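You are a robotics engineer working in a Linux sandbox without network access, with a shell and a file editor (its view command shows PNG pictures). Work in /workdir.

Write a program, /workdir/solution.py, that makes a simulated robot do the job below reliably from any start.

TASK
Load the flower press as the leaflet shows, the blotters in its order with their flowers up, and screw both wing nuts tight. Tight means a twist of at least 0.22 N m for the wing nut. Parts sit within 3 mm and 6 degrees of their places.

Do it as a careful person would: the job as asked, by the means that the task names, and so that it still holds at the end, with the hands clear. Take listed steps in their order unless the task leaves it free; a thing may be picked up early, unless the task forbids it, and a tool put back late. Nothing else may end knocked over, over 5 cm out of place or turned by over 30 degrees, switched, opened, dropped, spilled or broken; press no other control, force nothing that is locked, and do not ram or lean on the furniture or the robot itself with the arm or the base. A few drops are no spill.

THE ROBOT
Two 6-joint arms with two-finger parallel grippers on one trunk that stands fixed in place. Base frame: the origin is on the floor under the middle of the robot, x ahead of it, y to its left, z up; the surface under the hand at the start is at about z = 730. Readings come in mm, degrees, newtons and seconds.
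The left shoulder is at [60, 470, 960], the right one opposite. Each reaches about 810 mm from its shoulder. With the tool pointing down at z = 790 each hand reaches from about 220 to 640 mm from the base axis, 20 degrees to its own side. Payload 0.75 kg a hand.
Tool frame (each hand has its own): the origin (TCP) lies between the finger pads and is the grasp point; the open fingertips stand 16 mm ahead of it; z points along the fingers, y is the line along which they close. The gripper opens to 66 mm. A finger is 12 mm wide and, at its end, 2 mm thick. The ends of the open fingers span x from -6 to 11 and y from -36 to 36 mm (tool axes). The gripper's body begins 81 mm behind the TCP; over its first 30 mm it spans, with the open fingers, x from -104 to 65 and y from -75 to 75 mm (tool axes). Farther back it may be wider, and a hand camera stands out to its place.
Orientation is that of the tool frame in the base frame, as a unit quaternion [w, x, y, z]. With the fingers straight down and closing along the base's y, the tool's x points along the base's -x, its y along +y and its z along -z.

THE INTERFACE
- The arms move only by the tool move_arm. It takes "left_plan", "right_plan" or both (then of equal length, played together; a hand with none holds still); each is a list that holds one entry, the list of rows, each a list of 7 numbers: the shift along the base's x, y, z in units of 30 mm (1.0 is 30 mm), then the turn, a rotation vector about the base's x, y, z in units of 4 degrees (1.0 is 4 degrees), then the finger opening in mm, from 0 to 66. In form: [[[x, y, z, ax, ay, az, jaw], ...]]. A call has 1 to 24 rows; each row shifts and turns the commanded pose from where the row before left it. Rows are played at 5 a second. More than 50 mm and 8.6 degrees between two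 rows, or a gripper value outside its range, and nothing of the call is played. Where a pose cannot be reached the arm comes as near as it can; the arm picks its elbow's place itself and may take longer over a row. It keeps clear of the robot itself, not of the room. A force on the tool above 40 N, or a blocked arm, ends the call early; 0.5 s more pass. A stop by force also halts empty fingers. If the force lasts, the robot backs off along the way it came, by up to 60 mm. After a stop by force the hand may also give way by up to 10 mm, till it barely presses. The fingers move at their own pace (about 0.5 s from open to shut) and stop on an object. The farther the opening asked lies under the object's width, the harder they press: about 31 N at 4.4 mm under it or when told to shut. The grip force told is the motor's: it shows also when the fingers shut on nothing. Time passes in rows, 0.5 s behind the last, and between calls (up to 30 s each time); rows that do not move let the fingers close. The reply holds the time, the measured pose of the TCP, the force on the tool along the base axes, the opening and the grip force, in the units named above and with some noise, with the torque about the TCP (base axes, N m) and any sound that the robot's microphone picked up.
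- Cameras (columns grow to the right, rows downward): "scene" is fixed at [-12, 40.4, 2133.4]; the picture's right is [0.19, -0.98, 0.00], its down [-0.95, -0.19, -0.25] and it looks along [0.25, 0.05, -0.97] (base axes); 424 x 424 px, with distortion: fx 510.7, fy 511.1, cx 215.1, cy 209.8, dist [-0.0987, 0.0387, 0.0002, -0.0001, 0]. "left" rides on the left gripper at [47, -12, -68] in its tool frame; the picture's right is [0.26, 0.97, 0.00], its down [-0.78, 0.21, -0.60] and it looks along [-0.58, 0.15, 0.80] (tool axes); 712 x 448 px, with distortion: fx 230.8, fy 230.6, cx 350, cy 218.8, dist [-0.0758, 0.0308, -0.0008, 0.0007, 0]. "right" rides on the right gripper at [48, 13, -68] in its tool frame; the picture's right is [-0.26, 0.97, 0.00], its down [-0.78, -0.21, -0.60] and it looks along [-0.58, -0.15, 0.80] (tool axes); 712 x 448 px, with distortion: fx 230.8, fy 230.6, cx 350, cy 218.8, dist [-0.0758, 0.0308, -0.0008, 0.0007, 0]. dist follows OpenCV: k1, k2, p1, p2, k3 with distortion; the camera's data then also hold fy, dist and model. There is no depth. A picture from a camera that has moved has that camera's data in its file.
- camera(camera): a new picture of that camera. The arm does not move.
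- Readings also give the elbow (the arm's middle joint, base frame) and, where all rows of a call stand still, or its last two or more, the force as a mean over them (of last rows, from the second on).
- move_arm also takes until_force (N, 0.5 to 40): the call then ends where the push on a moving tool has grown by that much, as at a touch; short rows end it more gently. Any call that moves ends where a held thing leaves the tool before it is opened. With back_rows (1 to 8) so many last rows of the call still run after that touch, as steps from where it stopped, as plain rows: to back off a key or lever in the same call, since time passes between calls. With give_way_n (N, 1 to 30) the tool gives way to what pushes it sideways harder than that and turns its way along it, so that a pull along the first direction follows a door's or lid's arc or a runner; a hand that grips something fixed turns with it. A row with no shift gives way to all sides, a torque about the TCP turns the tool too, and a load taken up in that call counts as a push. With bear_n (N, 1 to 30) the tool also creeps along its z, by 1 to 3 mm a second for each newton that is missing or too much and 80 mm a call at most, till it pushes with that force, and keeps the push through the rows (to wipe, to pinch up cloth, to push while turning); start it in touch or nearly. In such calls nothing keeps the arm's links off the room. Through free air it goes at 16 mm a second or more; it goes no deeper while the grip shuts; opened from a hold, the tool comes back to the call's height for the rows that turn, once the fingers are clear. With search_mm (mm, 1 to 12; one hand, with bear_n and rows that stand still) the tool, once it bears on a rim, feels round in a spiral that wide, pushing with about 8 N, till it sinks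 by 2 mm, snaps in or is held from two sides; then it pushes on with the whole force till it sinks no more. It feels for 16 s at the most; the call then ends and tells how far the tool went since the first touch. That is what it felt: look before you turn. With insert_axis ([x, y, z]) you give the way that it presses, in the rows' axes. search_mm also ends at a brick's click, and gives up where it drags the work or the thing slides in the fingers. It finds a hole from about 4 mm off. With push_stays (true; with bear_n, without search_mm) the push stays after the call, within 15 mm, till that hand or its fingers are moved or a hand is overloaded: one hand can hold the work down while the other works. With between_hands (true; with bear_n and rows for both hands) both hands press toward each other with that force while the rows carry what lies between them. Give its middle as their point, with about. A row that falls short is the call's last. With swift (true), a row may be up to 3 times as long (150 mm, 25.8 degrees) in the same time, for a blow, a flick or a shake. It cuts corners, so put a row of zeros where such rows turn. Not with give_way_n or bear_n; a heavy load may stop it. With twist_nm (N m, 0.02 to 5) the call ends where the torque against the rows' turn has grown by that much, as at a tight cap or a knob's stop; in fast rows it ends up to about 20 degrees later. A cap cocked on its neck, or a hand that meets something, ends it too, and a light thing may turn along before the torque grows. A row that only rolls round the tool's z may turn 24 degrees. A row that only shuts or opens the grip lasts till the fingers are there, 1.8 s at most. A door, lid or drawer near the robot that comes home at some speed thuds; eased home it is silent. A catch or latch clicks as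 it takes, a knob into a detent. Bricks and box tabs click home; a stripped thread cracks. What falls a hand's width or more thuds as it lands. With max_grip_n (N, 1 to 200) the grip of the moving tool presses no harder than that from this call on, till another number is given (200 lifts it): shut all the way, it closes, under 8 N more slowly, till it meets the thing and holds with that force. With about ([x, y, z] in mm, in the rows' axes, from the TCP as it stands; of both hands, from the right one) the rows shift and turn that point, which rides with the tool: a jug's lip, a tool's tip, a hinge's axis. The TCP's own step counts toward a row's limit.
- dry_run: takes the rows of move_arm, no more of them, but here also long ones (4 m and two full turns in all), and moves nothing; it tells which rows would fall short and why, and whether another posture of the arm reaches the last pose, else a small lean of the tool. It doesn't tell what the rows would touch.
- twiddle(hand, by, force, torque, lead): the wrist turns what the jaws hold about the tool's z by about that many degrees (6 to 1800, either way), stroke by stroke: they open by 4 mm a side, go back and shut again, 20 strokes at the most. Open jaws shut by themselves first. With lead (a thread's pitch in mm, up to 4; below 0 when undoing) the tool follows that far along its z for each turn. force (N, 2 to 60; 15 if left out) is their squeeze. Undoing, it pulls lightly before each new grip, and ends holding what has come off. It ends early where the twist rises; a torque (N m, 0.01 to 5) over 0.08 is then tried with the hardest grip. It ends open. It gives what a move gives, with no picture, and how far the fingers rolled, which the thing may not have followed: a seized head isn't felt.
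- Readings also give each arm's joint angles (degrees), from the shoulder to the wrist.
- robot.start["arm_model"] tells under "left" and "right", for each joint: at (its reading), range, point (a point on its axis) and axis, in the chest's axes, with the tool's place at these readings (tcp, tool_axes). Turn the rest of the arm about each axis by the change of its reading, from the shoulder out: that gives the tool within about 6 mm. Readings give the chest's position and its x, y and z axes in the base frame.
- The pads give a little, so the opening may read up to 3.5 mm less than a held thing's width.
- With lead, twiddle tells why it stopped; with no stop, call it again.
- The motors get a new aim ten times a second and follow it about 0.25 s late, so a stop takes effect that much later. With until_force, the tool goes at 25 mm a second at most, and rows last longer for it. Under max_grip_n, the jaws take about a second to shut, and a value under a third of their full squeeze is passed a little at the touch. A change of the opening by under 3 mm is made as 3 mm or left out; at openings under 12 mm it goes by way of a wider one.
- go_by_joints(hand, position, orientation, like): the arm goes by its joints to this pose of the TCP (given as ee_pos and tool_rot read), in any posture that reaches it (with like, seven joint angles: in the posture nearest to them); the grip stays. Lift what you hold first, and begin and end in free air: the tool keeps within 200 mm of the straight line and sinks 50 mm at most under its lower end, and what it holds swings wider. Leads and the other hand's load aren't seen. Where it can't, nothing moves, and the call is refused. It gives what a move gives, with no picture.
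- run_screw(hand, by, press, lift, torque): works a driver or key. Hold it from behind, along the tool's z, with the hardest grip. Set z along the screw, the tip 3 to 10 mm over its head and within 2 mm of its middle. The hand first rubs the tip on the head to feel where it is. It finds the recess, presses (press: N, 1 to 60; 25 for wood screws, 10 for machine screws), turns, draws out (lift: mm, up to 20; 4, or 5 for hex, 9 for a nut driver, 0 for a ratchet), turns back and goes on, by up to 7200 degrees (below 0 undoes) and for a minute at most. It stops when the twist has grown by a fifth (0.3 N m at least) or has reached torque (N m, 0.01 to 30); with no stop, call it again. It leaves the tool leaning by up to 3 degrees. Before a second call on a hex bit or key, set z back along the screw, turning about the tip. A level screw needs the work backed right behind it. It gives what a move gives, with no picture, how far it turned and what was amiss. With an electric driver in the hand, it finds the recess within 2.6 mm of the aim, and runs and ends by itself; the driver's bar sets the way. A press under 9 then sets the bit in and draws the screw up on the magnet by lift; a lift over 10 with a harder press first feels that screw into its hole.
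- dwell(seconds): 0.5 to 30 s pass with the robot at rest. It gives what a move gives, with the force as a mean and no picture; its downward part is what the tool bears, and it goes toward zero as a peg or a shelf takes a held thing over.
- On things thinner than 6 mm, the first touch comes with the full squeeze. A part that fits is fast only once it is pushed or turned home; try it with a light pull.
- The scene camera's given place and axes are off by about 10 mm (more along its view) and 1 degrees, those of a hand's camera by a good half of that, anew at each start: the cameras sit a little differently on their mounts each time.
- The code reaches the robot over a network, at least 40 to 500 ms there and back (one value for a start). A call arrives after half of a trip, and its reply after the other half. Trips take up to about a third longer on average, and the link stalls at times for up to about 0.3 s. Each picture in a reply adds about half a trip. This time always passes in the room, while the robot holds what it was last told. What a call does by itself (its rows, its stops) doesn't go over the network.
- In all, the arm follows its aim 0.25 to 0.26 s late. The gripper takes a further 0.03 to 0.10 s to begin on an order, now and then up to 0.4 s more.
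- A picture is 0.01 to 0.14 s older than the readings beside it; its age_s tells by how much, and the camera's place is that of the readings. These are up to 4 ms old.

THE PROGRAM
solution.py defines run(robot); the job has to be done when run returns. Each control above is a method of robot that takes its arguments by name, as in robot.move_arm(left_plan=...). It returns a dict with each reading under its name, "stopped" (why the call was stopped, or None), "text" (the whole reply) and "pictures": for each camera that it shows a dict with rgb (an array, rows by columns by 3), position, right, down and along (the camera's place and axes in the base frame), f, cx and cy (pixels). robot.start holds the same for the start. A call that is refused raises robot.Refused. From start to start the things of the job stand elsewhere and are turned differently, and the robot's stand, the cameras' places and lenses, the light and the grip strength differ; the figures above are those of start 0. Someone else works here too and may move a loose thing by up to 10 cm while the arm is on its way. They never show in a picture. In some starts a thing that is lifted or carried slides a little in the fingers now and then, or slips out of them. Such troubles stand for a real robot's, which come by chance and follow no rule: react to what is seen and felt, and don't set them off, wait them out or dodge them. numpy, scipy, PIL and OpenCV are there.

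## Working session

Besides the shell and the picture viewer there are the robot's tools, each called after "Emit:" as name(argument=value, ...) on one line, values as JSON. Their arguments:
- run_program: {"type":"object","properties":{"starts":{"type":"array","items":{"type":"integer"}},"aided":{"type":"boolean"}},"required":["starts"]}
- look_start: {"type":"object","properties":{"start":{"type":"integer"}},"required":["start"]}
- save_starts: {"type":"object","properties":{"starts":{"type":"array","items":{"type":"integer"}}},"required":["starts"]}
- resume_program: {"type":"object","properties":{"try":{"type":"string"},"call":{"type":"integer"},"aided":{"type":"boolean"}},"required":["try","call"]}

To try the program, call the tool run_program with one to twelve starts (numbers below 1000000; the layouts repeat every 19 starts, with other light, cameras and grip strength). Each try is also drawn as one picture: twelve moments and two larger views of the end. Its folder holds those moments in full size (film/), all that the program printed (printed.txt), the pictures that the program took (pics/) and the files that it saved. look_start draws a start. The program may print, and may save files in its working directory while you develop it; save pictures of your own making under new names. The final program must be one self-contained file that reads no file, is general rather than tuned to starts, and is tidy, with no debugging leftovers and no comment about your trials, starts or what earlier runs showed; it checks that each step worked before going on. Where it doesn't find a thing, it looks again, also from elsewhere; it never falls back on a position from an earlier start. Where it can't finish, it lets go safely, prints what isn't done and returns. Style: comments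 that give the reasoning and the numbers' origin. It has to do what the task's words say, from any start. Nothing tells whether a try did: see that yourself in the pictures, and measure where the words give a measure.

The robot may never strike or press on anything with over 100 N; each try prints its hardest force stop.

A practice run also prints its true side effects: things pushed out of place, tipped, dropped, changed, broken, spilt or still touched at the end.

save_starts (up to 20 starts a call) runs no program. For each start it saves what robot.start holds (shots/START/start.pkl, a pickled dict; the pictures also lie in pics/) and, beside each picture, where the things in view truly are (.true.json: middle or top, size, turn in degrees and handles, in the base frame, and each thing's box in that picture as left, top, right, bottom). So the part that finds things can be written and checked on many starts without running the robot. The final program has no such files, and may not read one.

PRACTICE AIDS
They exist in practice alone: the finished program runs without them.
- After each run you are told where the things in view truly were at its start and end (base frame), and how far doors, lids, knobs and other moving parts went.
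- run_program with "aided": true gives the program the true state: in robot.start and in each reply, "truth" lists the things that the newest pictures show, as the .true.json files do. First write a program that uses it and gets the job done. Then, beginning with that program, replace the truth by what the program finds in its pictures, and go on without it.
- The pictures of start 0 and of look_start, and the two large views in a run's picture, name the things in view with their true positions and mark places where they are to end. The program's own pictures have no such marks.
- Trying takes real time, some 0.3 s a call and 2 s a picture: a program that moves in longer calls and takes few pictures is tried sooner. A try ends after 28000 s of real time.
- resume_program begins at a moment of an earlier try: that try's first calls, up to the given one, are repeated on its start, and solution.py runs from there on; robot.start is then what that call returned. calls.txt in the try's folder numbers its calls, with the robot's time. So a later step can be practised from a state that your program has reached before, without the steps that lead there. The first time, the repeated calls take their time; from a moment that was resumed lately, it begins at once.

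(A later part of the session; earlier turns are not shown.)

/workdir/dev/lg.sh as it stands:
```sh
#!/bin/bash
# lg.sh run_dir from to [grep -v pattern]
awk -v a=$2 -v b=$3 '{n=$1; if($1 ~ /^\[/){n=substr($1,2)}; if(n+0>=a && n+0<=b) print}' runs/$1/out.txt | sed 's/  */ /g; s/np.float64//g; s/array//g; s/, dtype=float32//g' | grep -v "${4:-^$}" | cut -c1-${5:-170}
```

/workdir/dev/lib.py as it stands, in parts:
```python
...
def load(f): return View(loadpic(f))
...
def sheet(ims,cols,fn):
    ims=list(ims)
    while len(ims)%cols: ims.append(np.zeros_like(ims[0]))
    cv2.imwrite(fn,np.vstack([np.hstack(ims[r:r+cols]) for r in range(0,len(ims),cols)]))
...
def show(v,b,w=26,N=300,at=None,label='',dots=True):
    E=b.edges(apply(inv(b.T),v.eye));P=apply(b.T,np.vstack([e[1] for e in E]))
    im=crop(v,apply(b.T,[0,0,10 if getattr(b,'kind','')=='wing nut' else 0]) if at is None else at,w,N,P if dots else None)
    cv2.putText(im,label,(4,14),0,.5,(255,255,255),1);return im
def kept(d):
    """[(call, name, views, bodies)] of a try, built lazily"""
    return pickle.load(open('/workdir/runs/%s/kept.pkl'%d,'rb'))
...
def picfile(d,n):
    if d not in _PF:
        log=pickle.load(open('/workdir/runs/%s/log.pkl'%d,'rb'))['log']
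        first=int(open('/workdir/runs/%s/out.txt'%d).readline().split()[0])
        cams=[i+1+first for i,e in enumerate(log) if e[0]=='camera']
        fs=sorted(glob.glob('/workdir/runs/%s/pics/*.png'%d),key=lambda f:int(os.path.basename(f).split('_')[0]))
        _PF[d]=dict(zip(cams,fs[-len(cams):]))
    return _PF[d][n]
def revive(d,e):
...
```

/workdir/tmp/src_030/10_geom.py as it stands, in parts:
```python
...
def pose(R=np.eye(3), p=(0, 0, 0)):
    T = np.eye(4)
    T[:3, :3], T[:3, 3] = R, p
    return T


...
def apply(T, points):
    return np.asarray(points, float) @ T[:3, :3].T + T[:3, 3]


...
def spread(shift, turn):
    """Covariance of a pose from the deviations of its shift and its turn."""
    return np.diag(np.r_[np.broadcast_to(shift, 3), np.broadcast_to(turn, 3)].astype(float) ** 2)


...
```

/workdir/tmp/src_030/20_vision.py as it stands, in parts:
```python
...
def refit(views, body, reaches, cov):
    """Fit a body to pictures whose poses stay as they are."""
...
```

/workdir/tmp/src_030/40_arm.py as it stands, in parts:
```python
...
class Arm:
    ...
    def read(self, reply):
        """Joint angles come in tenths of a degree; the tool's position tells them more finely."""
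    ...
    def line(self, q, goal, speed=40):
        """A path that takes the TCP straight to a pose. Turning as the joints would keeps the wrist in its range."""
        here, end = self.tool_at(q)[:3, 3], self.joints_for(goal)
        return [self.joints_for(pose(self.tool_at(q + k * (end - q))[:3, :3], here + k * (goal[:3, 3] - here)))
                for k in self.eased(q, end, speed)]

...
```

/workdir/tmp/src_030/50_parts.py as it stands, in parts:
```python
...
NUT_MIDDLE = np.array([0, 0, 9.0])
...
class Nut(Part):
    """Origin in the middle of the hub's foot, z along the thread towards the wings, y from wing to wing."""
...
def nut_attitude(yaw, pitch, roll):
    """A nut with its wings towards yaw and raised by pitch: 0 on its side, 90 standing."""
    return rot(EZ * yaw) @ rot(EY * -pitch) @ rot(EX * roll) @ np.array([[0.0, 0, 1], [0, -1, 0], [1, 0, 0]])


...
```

View /workdir/tmp/a.png

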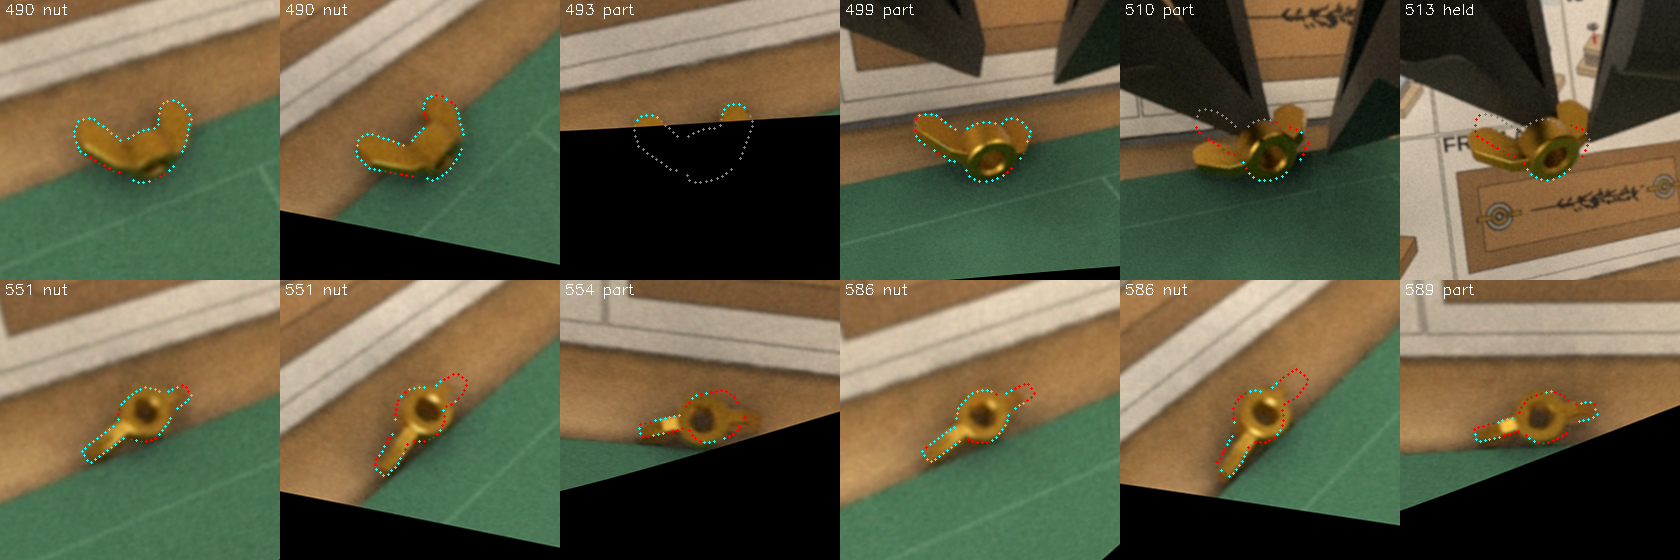

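```bash
cd /workdir; cat > dev/calls.py <<'E'
exec(open('/workdir/dev/lib.py').read())
d,a,b=sys.argv[1],int(sys.argv[2]),int(sys.argv[3])
log=pickle.load(open('/workdir/runs/%s/log.pkl'%d,'rb'))['log'];first=int(open('/workdir/runs/%s/out.txt'%d).readline().split()[0])
np.set_printoptions(precision=1)
for n in range(a,b+1):
    name,k,r=log[n-1-first]
    if name=='camera': print(n,'camera');continue
    h='left' if 'left_plan' in k or k.get('hand')=='left' else 'right'
    rows=np.array(k.get(h+'_plan',[[[0]*7]])[0])
    print(n,name[:4],h[0],len(rows),rows[:,:3].sum(0)*30,rows[:,3:6].sum(0)*4,rows[-1,6],r[h+'_ee_pos'],r[h+'_opening'],r[h+'_contact_force'],*([r[h+'_joint angles']] if len(sys.argv)>4 else []))
E
python3 dev/calls.py 030_start50 494 519 j
```

```text
494 move l 6 [  3.5   2.4 -84.3] [0.1 0.1 0.6] 19.5 [600.3, 3.5, 787.3] 19.6 [0.4, -0.1, 1.7] [41.9, 64.8, 0.0, 44.2, -8.0, 29.2, 19.2]
495 move l 1 [-2.8 -2.   7.3] [ 0.1  0.2 -0.4] 19.5 [598.9, 3.4, 786.4] 19.6 [1.1, -1.3, -0.3] [42.0, 64.9, 0.0, 44.2, -8.2, 29.6, 19.5]
496 move l 1 [-0.   1.1 -2.7] [0.3 0.2 0.2] 19.5 [597.4, 5.4, 783.8] 19.6 [-3.6, 4.0, -0.2] [42.1, 64.8, 0.0, 44.5, -8.6, 30.1, 19.6]
497 move l 1 [ 2.  -3.2  5. ] [-0.8 -0.5  0.2] 19.5 [598.9, 2.9, 788.3] 19.6 [-5.4, 5.9, 0.5] [42.1, 64.8, 0.0, 44.0, -8.3, 30.0, 19.6]
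498 move l 1 [ -3.6   5.1 -16.3] [ 1.4  1.3 -0. ] 19.5 [597.9, 3.7, 784.6] 19.6 [0.7, -0.8, 1.3] [42.1, 65.1, 0.0, 43.9, -8.2, 30.2, 19.6]
499 camera
500 move l 4 [  2.   -4.  -16.8] [ 0.3 -1.6 -0.4] 19.5 [598.6, 4.8, 763.3] 19.6 [-6.1, 5.8, 3.0] [42.3, 67.4, 0.0, 43.6, -10.9, 28.1, 21.1]
501 move l 1 [-2.3  1.6 -4.1] [0.3 0.5 0. ] 19.5 [598.7, 4.7, 761.9] 19.6 [0.1, 0.1, 0.9] [42.2, 67.6, 0.0, 43.5, -10.3, 27.9, 20.6]
502 move l 1 [ 1.5 -0.6 10. ] [-0.3 -0.5 -0.2] 19.5 [598.2, 5.1, 761.7] 19.6 [1.0, -0.6, 1.9] [42.2, 67.6, 0.0, 43.4, -10.4, 28.2, 20.4]
503 move l 1 [-0.  -0.6 -4. ] [-0.1  0.2  0.1] 19.5 [598.2, 5.2, 761.7] 19.4 [-1.3, 2.3, 2.2] [42.2, 67.6, 0.0, 43.4, -10.1, 28.2, 20.2]
504 move l 1 [ 0.2  0.1 -0.3] [ 0.1 -0.  -0.1] 19.5 [598.2, 5.2, 761.7] 19.4 [-1.1, 2.4, 1.8] [42.2, 67.6, 0.0, 43.4, -10.1, 28.2, 20.2]
505 move l 1 [0. 0. 0.] [0. 0. 0.] 19.5 [598.2, 5.1, 761.7] 19.4 [-1.7, 0.7, 2.3] [42.2, 67.6, 0.0, 43.4, -10.1, 28.2, 20.2]
506 move l 1 [-0.   0.   0.4] [-0. -0.  0.] 19.5 [598.2, 5.1, 761.7] 19.4 [-1.2, 1.3, 2.5] [42.2, 67.6, 0.0, 43.4, -10.1, 28.2, 20.2]
507 move l 1 [0. 0. 0.] [0. 0. 0.] 19.5 [598.3, 5.1, 761.7] 19.4 [-0.9, 2.7, 1.1] [42.2, 67.6, 0.0, 43.4, -10.1, 28.2, 20.2]
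508 move l 1 [-0.   0.   0.5] [-0. -0.  0.] 19.5 [598.3, 5.1, 761.7] 19.4 [-2.0, 1.6, 1.7] [42.2, 67.6, 0.0, 43.4, -10.1, 28.2, 20.2]
509 move l 3 [ 0.4  3.8 -8.4] [0.4 0.5 0.2] 19.5 [598.4, 5.1, 761.6] 19.4 [-3.3, 2.9, 4.8] [42.2, 67.8, 0.0, 43.0, -10.0, 28.6, 20.2]
510 camera
511 move l 1 [0. 0. 0.] [0. 0. 0.] 0.0 [600.6, 6.0, 763.0] 9.5 [-6.1, 4.9, 5.9] [42.0, 67.8, 0.0, 42.8, -9.9, 28.6, 20.0]
512 move l 9 [  4.3  -1.4 142.4] [-1.8 -1.9 -0.3] 0.0 [599.2, 6.1, 870.3] 9.4 [0.0, -0.8, -2.4] [42.0, 57.4, 0.0, 42.3, -7.4, 39.5, 16.9]
513 camera
514 move l 1 [0. 0. 0.] [0. 0. 0.] 0.0 [599.5, 5.8, 871.4] 9.4 [1.0, 0.0, -3.4] [42.0, 57.4, 0.0, 42.2, -7.4, 39.6, 16.9]
515 move l 7 [  -1.    -1.7 -118.8] [1.2 1.1 0.5] 0.0 [598.8, 3.4, 775.5] 9.4 [-6.5, 7.2, 2.0] [42.3, 66.6, 0.0, 42.5, -9.9, 30.5, 20.2]
516 camera
517 move l 1 [0. 0. 0.] [0. 0. 0.] 19.5 [600.1, 1.8, 777.4] 19.3 [0.4, -0.5, 1.5] [42.3, 66.7, 0.0, 42.4, -10.0, 29.8, 20.2]
518 move l 5 [-10.3   2.9  38.3] [-1.  -1.  -0.1] 19.5 [588.7, 9.8, 797.8] 19.3 [7.5, -7.5, -4.0] [42.5, 60.3, 0.0, 51.2, -11.4, 27.7, 21.8]
519 move l 4 [-0.1  2.4 73.3] [-0.2 -0.3 -0.1] 19.5 [588.1, 10.1, 863.4] 19.3 [0.9, -0.9, -2.8] [42.5, 54.3, 0.0, 49.8, -9.1, 35.1, 19.2]
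```

```bash
cd /workdir; cat > tmp/v.py <<'E'
exec(open('/workdir/dev/lib.py').read())
d='030_start50';V=[]
for e in kept(d):
    if e[0] in (551,554,586,589): V+=revive(d,e)[0]
res=[];mid=np.array([177,-15,1.])
for pitch in (30,50,70,90,-50,-70,-90):
  for yaw in range(0,360,30):
    for roll in ((-25,0,25) if abs(pitch)<90 else (0,)):
        R=nut_attitude(yaw,pitch,roll);n=Nut(pose(R,mid-R@NUT_MIDDLE))
        refit(V[:3],n,(8,5,3,2),spread(3,12));res.append((n.share,yaw,pitch,roll,n))
res.sort(key=lambda r:-r[0])
for r in res[:6]: n=r[4];print(r[:4],apply(n.T,NUT_MIDDLE),n.T[:3,2],n.T[:3,1],apply(n.T,np.vstack(n.solids))[:,2].min())
sheet([show(v,res[0][4],30,270) for v in V]+[show(v,res[0][4],30,270,dots=False) for v in V],6,'tmp/a.png')
E
python3 tmp/v.py
```

```text
(np.float64(0.841726618705036), 210, -90, 0) [176.72 -15.6    1.81] [ 0.28  0.05 -0.96] [-0.22  0.98 -0.01] -9.20079344919792
(np.float64(0.8287671232876712), 330, -70, -25) [176.61 -15.59   2.08] [ 0.28  0.05 -0.96] [ 0.22 -0.97  0.01] -8.96259498029937
(np.float64(0.8285714285714286), 180, -90, 0) [176.74 -15.64   1.77] [ 0.28  0.05 -0.96] [-0.22  0.98 -0.01] -9.258215630481715
(np.float64(0.821917808219178), 0, -70, 0) [176.61 -15.6    2.  ] [ 0.28  0.05 -0.96] [ 0.22 -0.98  0.02] -9.067091644118943
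(np.float64(0.8137931034482758), 30, -70, 25) [176.61 -15.6    2.05] [ 0.28  0.05 -0.96] [ 0.22 -0.98  0.01] -8.981088413194536
(np.float64(0.8125), 30, -90, 0) [176.63 -15.62   1.97] [ 0.28  0.05 -0.96] [ 0.22 -0.98  0.02] -9.100872780211052
```

View /workdir/tmp/a.png

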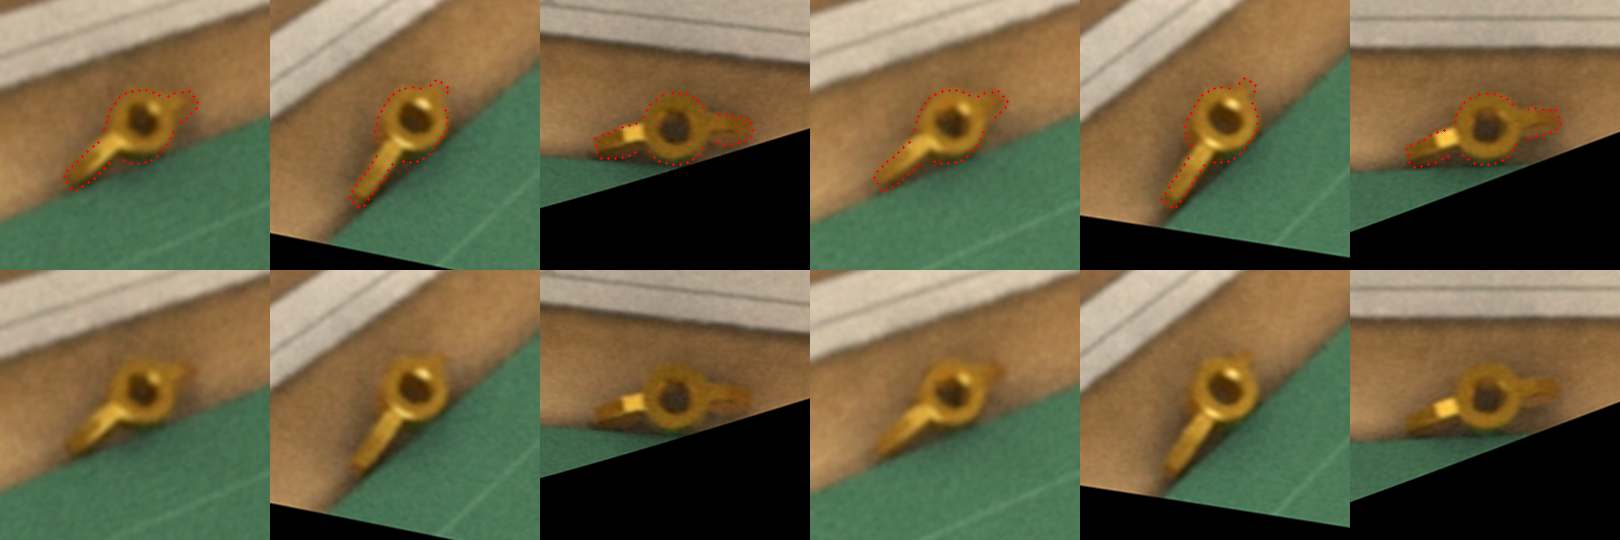

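```bash
cd /workdir; echo 72; dev/lg.sh 030_start72 690 712 'xxx' 180; echo 68; dev/lg.sh 030_start68 530 552 xxx 180;  dev/lg.sh 030_start68 984 996 xxx 150; dev/lg.sh 030_start68 1050 1071 xxx 150; echo 59; dev/lg.sh 030_start59 520 546 xxx 250; echo 46; dev/lg.sh 030_start46 495 512 xxx 180; echo 45; dev/lg.sh 030_start45 415 432 xxx 180;  dev/lg.sh 030_start45 785 800 xxx 180; dev/lg.sh 030_start45 935 951 xxx 180
```

```text
72
692 ===== 13 start_nut (2,) t=952
697 nut? [-61. 79. 7.] (([-64.27, 71.84, 7.28]), ([ 0.95, -0.31, -0.02]), '0.83')
697 move nut lay left 26 8.7 lean 48
700 part [-65.4 72.39 7.15] [ 0.98 -0.22] 22 23 True
702 part [-64.72 71.91 7. ] [ 0.96 -0.26] 25 35 True
704 part [-63.26 71.36 7.09] [ 0.96 -0.27] 6 14 False
704 at grip [-0.67 0.1 0.23 -0.13 0.27 -0.05]
705 opening 8.7
707 held [ 0.16 -0.76 -3.72 2.15 4.95 -2.48] 0.45 3 23 True
707 TROUBLE the wing nut sits askew in the fingers
710 held [-0. -0. 0. 0. 0. 0.] -0.03 3 0 True
68
532 ===== 13 start_nut (2,) t=823
537 nut? [102. 117. 7.] (([109.2 , 118.18, 7.23]), ([ 0.97, -0.23, -0.02]), '0.95')
537 move nut lay left 3 9.5 lean 17
541 part [108.8 118.57 7.59] [ 0.95 -0.31] 49 59 True
543 part [107.93 117.33 10.56] [ 0.86 -0.51] 31 33 True
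547 part [107.47 117.71 10.12] [ 0.88 -0.48] 30 38 True
547 at grip [ 1.46 -0.58 0.25 0.72 0.81 2.56]
548 opening 0.0
549 TROUBLE the fingers missed the wing nut
985 step -36 0.41 [-0.3, -0.3, 10.2] tips 4.4
987 step -42 0.35 [-0.7, -0.1, 11.4] tips 4.0
989 step -48 0.35 [0.4, 0.6, 10.3] tips 3.8
992 step -51 0.46 [1.1, -2.2, 14.5] tips 3.4
995 press [-22.94 26.61] -26.5 4 38 True
995 on bolt [-0.41 1.34 1.98] 33 0.37 19
995 TROUBLE the wing nut isn't on its bolt
1051 press [-52.64 53.84] -53.1 45 47 True
1051 on bolt [ 0.48 -0.38 1.09] 18 0.83 5
1053 press [-52.61 53.61] -53.1 65 65 True
1053 on bolt [ 0.02 -0.15 1.1 ] 18 0.84 1
1055 press [-52.6 53.65] -53.1 58 59 True
1055 on bolt [ 0.12 -0.25 1.27] 18 0.88 1
1061 step 131 0.27 [0.2, -0.1, 9.7] tips 6.2
1063 step 126 0.37 [1.1, -1.4, 9.2] tips 6.1
1065 step 120 0.36 [1.2, -2.8, 9.3] tips 5.8
1067 step 114 0.41 [0.7, -2.1, 9.3] tips 5.6
1070 press [-52.08 53.24] -53.9 4 39 True
1070 on bolt [-1.14 0.27 1.36] 5 0.29 19
1070 TROUBLE the wing nut isn't on its bolt
59
521 hover [1.12 0.47 3.75]
523 held [ 0.06 0.01 -0.01 0.04 0.12 0.07] 0.95 1 48 True
523 down [-0.01 -0.94 -1.27]
526 held [-0.08 -0.06 0.18 -0.22 0.29 -0.03] 0.97 1 48 True
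526 pushed [-0.62 -0.87 -5.57]
529 held [ 0.11 -0.23 -0.67 1.12 0.38 -0.54] 0.95 1 48 True
529 started [-0.65 -1.52 -6.08]
533 ===== 13 start_nut (2,) t=719
537 nut? [139. -98. 7.] (([ 148.93, -101.72, 6.99]), ([0.97, 0.24, 0.01]), '0.99')
537 move nut lay right 16 9.5 lean 26
541 part [ 148.19 -102.23 7.55] [1. 0.01] 39 40 True
 [542 move_arm] right hand out of reach, approached as far as the arm can: row 5 (row 5: joint 2 at its end (1 is at the shoulder); short by 9.0 mm and 2.0 degrees)
542 TROUBLE the right arm was stopped: out of reach
46
506 nut? [ 70. 144. 10.] (([ 70.64, 145.37, 0.25]), ([0.04, 0.01, 1. ]), '0.72')
509 part [ 69.9 145.51 0.04] [0. 0.] 53 60 True
511 part [ 69.91 145.5 0.02] [0. 0.] 0 65 True
511 TROUBLE the wing nut isn't where it was
45
421 brass [7.34 7.23 2.71 2.65 1.96]
421 stock [19.91 -0.71] [] [[-173.0, -22.0, -2.0], [-47.0, 160.0, 7.0], [240.0, -81.0, -2.0], [221.0, 191.0, -2.0], [221.0, 125.0, -2.0]]
421 ===== 12 start_nut (1,) t=543
425 nut? [-173. -22. -2.] (([-182.35, -20.58, -1.04]), ([0.87, 0.47, 0.13]), '0.86')
425 move nut stand left 8 9.5 lean 40
429 part [-180.74 -21. -1.93] [0.9 0.41] 15 16 False
431 part [-169.75 -18.99 4.94] [0.88 0.42] 23 52 True
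431 TROUBLE the wing nut isn't where it was
788 stroke 180 False 0.07 [-2.0, -1.6, 5.7] tips 8.0
791 press [22.94 -0.43] -2.7 21 21 True
791 on bolt [-0.12 0.62 3.83] 72 0.93 1
796 TROUBLE (mild) hub missed 0.0
799 press [21.19 -0.16] -8.8 29 62 True
799 on bolt [0.15 0.03 3.86] -17 0.02 19
799 TROUBLE the wing nut isn't on its bolt
935 step -13 0.21 [-2.5, 1.2, 7.7] tips 6.1
937 step -19 0.23 [3.7, -4.1, 12.7] tips 5.9
939 step -25 0.28 [3.8, -5.1, 12.0] tips 6.0
941 step -31 0.26 [3.8, -4.3, 11.7] tips 5.9
943 step -37 0.32 [-0.2, 1.2, 9.0] tips 5.8
945 step -43 0.38 [-1.4, 0.6, 10.4] tips 5.7
947 step -48 0.35 [-6.4, 6.1, 10.2] tips 5.6
950 press [ 17.64 -21.61] -12.2 5 35 True
950 on bolt [-0.23 1.87 0.83] 41 0.37 19
950 TROUBLE the wing nut isn't on its bolt
```

```bash
cd /workdir; python3 dev/calls.py 030_start45 783 799; python3 dev/calls.py 030_start46 507 512; cat > tmp/v.py <<'E'
exec(open('/workdir/dev/lib.py').read())
sheet([cv2.imread(picfile('030_start46',n))[:300,150:562] for n in (509,511)]+[cv2.imread(picfile('030_start45',n))[:300,150:562] for n in (791,799)],4,'tmp/a.png')
E
python3 tmp/v.py; dev/lg.sh 030_start46 512 560 'brass\|held' 200
```

```text
783 move r 1 [-2.4  3.1 -8.8] [0.  0.5 0.2] 50.0 [450.1, -46.3, 823.8] 50.6 [-0.4, -1.6, 2.6]
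784 move r 1 [-1.8 -2.7 -2.9] [-0.6  0.5  0.2] 50.0 [449.8, -46.1, 822.9] 50.6 [-0.9, -1.8, 0.7]
785 move r 1 [0. 0. 0.] [0. 0. 0.] 0.0 [449.6, -46.5, 822.5] 12.5 [0.9, 0.6, 4.6]
786 move r 2 [ 0.6 -2.8 -3.2] [-0.3  0.2 -0.1] 0.0 [449.6, -46.5, 822.5] 12.5 [-1.3, -2.3, 5.5]
787 move r 13 [0. 0. 0.] [   0.7   -0.5 -180. ] 0.0 [450.1, -47.4, 822.1] 12.5 [-1.3, -2.5, 4.7]
788 move r 4 [0. 0. 0.] [0. 0. 0.] 0.0 [450.1, -47.4, 822.0] 12.5 [-2.0, -1.6, 5.7]
789 move r 2 [ 3.7  2.6 13.7] [ 1.2 -1.2  0.4] 0.0 [449.9, -47.5, 822.0] 12.5 [4.7, 4.1, 3.3]
790 move r 1 [0. 0. 0.] [0. 0. 0.] 50.0 [449.4, -48.1, 820.9] 50.6 [0.1, 0.4, 0.6]
791 camera
792 move r 9 [0. 0. 0.] [ -4.4  -3.2 180.1] 50.0 [450.4, -47.9, 823.2] 50.6 [-2.7, -4.5, -0.8]
793 move r 1 [-2.6  3.  -7.9] [-0.2  0.4  0.1] 50.0 [450.1, -45.3, 823.3] 50.6 [-1.3, -1.2, 0.9]
794 move r 1 [-2.4 -4.  -3. ] [-0.8  0.6  0.1] 50.0 [448.7, -47.0, 820.4] 50.6 [0.4, 0.3, 0.9]
795 move r 1 [ 5.4  6.  23.4] [ 2.2 -2.   0. ] 50.0 [449.4, -46.0, 822.8] 50.6 [1.0, 1.5, -2.7]
796 move r 1 [0. 0. 0.] [0. 0. 0.] 0.0 [448.1, -42.5, 827.6] 0.0 [4.3, 4.3, -1.8]
797 move r 2 [-2.5 -0.1 -6.8] [-0.5  0.4  0.1] 0.0 [448.1, -42.6, 827.4] 0.0 [-2.1, -1.6, -1.0]
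798 move r 1 [0. 0. 0.] [0. 0. 0.] 50.0 [447.6, -41.8, 827.1] 49.9 [3.7, 4.3, 0.7]
799 camera
507 move l 8 [-13.7   8.4  12.8] [-2.6 -0.4 36.5] 50.0 [498.2, 174.3, 862.9] 50.0 [6.4, -3.9, -0.1]
508 go_b l 1 [0 0 0] [0 0 0] 0 [498.1, 174.3, 863.0] 50.0 [5.7, -4.7, -1.0]
509 camera
510 move l 6 [  3.3  -0.4 -90.4] [ 1.3  3.3 -0.1] 50.0 [498.3, 174.8, 785.8] 50.0 [-4.7, 2.7, 0.7]
511 camera
512 move l 6 [-3.   0.9 83.5] [-0.3 -0.3 -0.9] 50.0 [497.2, 176.0, 862.6] 50.0 [-1.0, 0.3, -0.7]
538 stock [19.86 -2.23] [] [[-19.0, 185.0, 7.0], [-240.0, 182.0, -2.0], [-213.0, 158.0, -2.0]]
543 nut? [-19. 185. 7.] (([-19.85, 183.9 , 0.1 ]), ([ 0.01, -0.02, 1. ]), '0.75')
546 part [-20.29 183.94 0.06] [-0. -0.01] 56 60 True
548 part [-19.99 184.18 0.03] [-0. -0.] 62 66 True
550 part [-19.84 184.24 0.11] [-0. 0.01] 65 67 True
550 at grip [ 0.07 -0.4 0.16 -0.76 0.26 0.2 ]
551 opening 34.6
556 press [19.45 -2.19] -2.2 29 29 True
```

View /workdir/tmp/a.png

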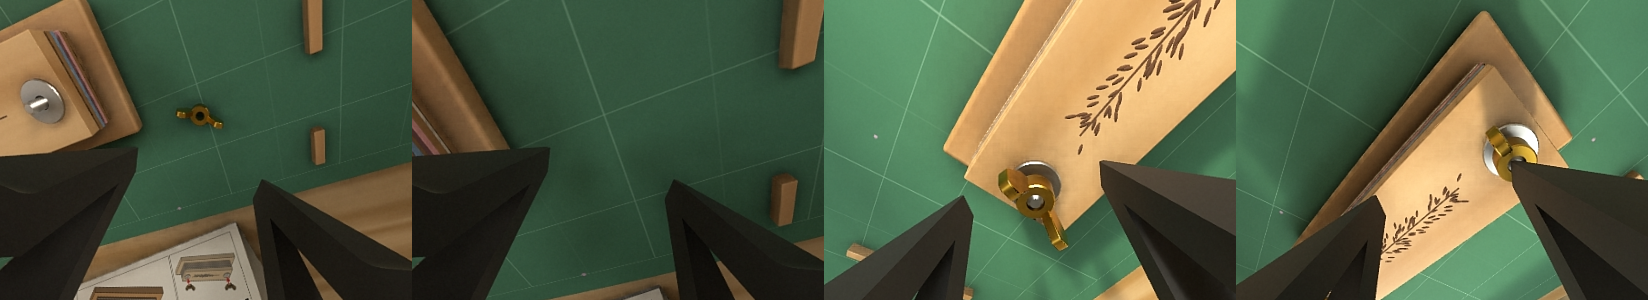

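```bash
cd /workdir; cat > dev/tight.py <<'E'
import sys,re
for d in sys.argv[1:]:
    print(d);cur=None;line=''
    for l in open('/workdir/runs/%s/out.txt'%d):
        w=l.replace('[',' ').replace(']',' ').replace(',',' ').split()
        if len(w)<2: continue
        if w[1]=='=====':
            if line: print(line)
            cur=w[3]=='screw_down';line=' '+w[2] if cur else '';last=None
        if not cur: continue
        if w[1]=='press': ph=float(w[4])
        if w[1]=='on':
            s='<%.0f %.0f>'%(ph,float(w[6])-ph)
            if last!='on' and last!='free' or not line.endswith('>') and last!='free': line+=' '+s
            last='on'
        if w[1]=='stroke':
            if w[3]=='True': line+=' S%s'%w[2];last='S'
            else: line+=' %s'%w[4].replace('0.','.');last='free'
        if w[1]=='step': line+=' '+w[3].replace('0.','.');last='step'
        if w[1]=='TROUBLE': line+=' !'
    print(line)
E
python3 dev/tight.py 029_start43 029_start51 029_start48 030_start72 030_start68 030_start59 030_start46 030_start45 | cut -c1-260
```

```text
029_start43
 14 <0 157> .06 .05 .05 .05 .04 .04 .04 ! <4 -34> .08 .04 .04 S56 <4 91>
 15 <4 65> .06 .01 .07 .03 .05 .03 .05 .09 .07 .03 S82 <-0 -0>
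 16 <-0 -1> .15 .16 .20 .26 .30 .33 .38 .42 <-2 -40>
 17 <-3 92> .11 .15 .20 .24 .26 .27 .32 .40 .38 <-8 48>
 18 <-8 -40> .22 .31 .46 <-8 -44>

029_start51
 14 <-4 159> .07 .04 .02 .03 .04 .07 .03 .05 .07 .03 S73 <-5 95>
 15 <-5 74> .03 .02 .02 .02 .06 .03 .05 .03 .04 .03 S87 <-10 -0>
 16 <-10 -0> .13 .22 .15 .21 .30 .29 .32 .41 <-11 -33>
 17 <-11 95> .10 .12 .16 .18 .20 .24 .29 .32 .34 .42 <-15 52>
 18 <-15 -33> .24 .34 .37 <-16 -42>

029_start48
 14 <-1 160> .05 .02 .05 .06 .05 .05 .06 .03 .05 .04 S69 <2 94>
 15 <2 70> .02 .06 .06 .0 .05 .06 .02 .04 .03 .03 S75 <-1 0>
 16 <-1 0> .18 .21 .26 .26 .30 .35 .47 <-2 -34>
 17 <-2 94> .13 .17 .22 .23 .30 .33 .38 .38 <-5 55>
 18 <-5 -34> ! <-5 -34> ! <-5 -34> ! <-5 -34> ! <-5 -34> ! <-5 -34> !
030_start72
 14 <-26 192> .08 .05 .04 .03 .04 .03 .02 .01 -.01 .04 S66 <-24 125>
 15 <-24 -2> .12 .06 .05 .06 .04 .03 .08 .02 .04 .03 S77 <-23 -70>
 16 <-23 -70> .12 .19 .24 .28 .27 .32 .40 .43 <-24 -105>
 17 <-24 126> .11 .16 .19 .24 .34 .35 .34 .38 <-27 87>
 18 <-27 -105> .37 .39 <-29 -108>

030_start68
 14 <-26 193> .07 .09 .07 .06 .06 .06 .05 .02 .03 .05 S68 <-24 132>
 15 <-24 178> .07 .05 .05 .1 .07 .06 .02 .05 .03 .05 S72 <-25 116>
 16 <-25 116> .11 .14 .20 .20 .26 .33 .33 .37 .43 <-26 71>
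 17 <-26 132> .14 .15 .16 .20 .28 .31 .24 .33 .35 .34 .41 .35 .35 .46 <-26 60> ! <-50 82> .20 .26 .46 .45 <-53 77>
 18 <-53 71> .27 .37 .36 .41 <-54 59> ! <-65 66> .25 .35 .43 <-71 60> ! <-73 64> .24 .35 .38 .44 <-73 54> ! <-86 62> .27 .38 .41 <-87 50> ! <-93 58> .28 .41 .44 <-100 56>

030_start59
 14 <-2 158> .02 .04 .07 .02 .06 .02 .06 .05 .05 .04 S77 <-1 82>
 15 <-1 66> .06 .04 .01 .08 .03 .02 .04 .05 S61 <-2 4>
 16 <-2 4> .03 .08 .02 .02 .07 .02 <-2 -33> .04 S177 <-5 -3> .13 .17 .19 .21 .25 .31 .30 .37 .41 <-6 -42>
 17 <-6 82> .15 .23 .24 .31 .33 .38 .45 <-7 47>
 18 <-7 -42> .33 .42 <-8 -47>

030_start46
 14 <-3 160> -.01 .06 -.01 .05 .08 .08 .06 .04 .07 .07 S84 <-4 87>
 15 <-4 74> .04 .05 .04 .04 .02 .04 .04 .04 .05 .04 S75 <-7 8>
 16 <-7 8> .13 .16 .17 .24 .30 .28 .33 .42 <-9 -31>
 17 <-9 88> .11 .13 .16 .19 .23 .20 .29 .41 .44 <-10 48>
 18 <-10 -31> .25 .44 .46 <-11 -39>

030_start45
 14 <0 163> .04 .05 -.03 .08 .03 .01 .05 .0 .01 .06 S70 <-1 100>
 15 <-1 68> .05 .05 .07 .05 .04 .07 ! <-9 -8> ! <-9 -94> .05 .07 .08 .07 S90 <-11 181>
 16 <-11 182> .13 .19 .18 .24 .22 .29 .36 .38 <-12 147>
 17 <-12 102> .10 .09 .10 .21 .21 .23 .28 .26 .32 .38 .35 <-12 53> ! <-20 57> .28 .41 .46 <-21 48>
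 18 <-21 147> .30 .42 .37 <-23 142>
```

```bash
cd /workdir; cat src/35_calib.py | head -45; cat src/25_mat.py | head -40
```

```text
# ---------------------------------------------------------------- where a hand truly is

# The fingers as their camera sees them, in the tool's frame (measured in its pictures): the end is
# a 9.7 mm edge, and from there the finger widens and thickens towards the gripper's body.
TIP_Z = 15.0
TIP_X = (-1.7, 7.9)
TIP_THICK = 1.95


def finger_outline(side, opening, length):
    """A finger's silhouette as four corners: back along the inner face, the end's two, back along the outside."""
    inner = np.array([TIP_X[0], side * opening / 2, TIP_Z])
    outer = np.array([TIP_X[1], side * (opening / 2 + TIP_THICK), TIP_Z])
    return np.array([inner + length * np.array([-0.352, side * 0.099, -1]), inner, outer,
                     outer + length * np.array([0.205, side * 0.446, -1])])


class Fingers(Body):
    """The two fingers; their frame is the tool's."""

    def __init__(self, opening, cov):
        super().__init__(np.eye(4), cov)
        self.opening = opening

    def edges(self, eye):
        edges = []
        for side in (-1, 1):
            near, far = finger_outline(side, self.opening, 3), finger_outline(side, self.opening, 32)
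            end = far[1] + np.outer([0.25, 0.75], EX) * (TIP_X[1] - TIP_X[0])
            edges += [segment("finger", near[0], far[0], -side * EY, 1.5),
                      segment("finger", near[3], far[3], [0.5, side * 0.5, 0.3], 1.5),
                      segment("finger", end[0], end[1], -side * EY, 0.8)]
        return edges


MOUNT_DOUBT = spread(6, 0.6)  # how differently a hand camera sits on its mount
UNMODELLED = spread(0.35, 0.1)  # what a calibration leaves over: bending, and the readings' rounding


def measure_mount(pictures, opening, nominal):
    """The camera's pose in the tool's frame, and its covariance, from where the fingers show."""
    views = [View(picture) for picture in pictures]
    for view in views:
        view.T, view.cov = nominal, FIXED
    to_tool, to_camera = lever(-nominal[:3, 3]), lever(nominal[:3, 3])
# ---------------------------------------------------------------- the mat
# Everything from here on is reckoned in the mat's frame: origin in the middle of its top, x across
# it away from the robot, y along it. Its printed grid tells a hand camera's pose to about 0.3 mm,
# where the arm's own readings are off by several millimetres and degrees.

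TABLE_Z = 730.0
MAT_HALF = np.array([170.0, 410.0])
MAT_THICK = 9.0
LOW_THINGS = 10.0  # the sheets lie on blocks this high
BAR_TOP = 8.0  # and the washers on bars


class MatRim(Body):
    def edges(self, eye):
        return box_outline("mat", MAT_HALF, -MAT_THICK, 0, eye, 10)


class MatGrid(Body):
    """Lines every 50 mm; across the mat only every other one, and the last, prints clearly."""

    def edges(self, eye):
        return ([segment("line", [x, -400, 0], [x, 400, 0], EX, 8) for x in range(-150, 151, 50)]
                + [segment("line", [-150, y, 0], [150, y, 0], EY, 8) for y in (-400, *range(-350, 351, 100), 400)])


RIM, GRID = MatRim(np.eye(4)), MatGrid(np.eye(4))


def floor_at(points, margin=0):
    """The height of the mat, taken larger by a margin, or beside it of the table."""
    return np.where((abs(points[..., :2]) < MAT_HALF + margin).all(-1), 0, -MAT_THICK)


def level_grid(half, step, height):
    """Points of a level grid about the origin: rows along x, columns along y."""
    x, y = (np.arange(-h, h + step / 2, step) for h in half)
    return np.stack(np.broadcast_arrays(x[:, None], y[None, :], float(height)), -1)


def find_mat(view):
```

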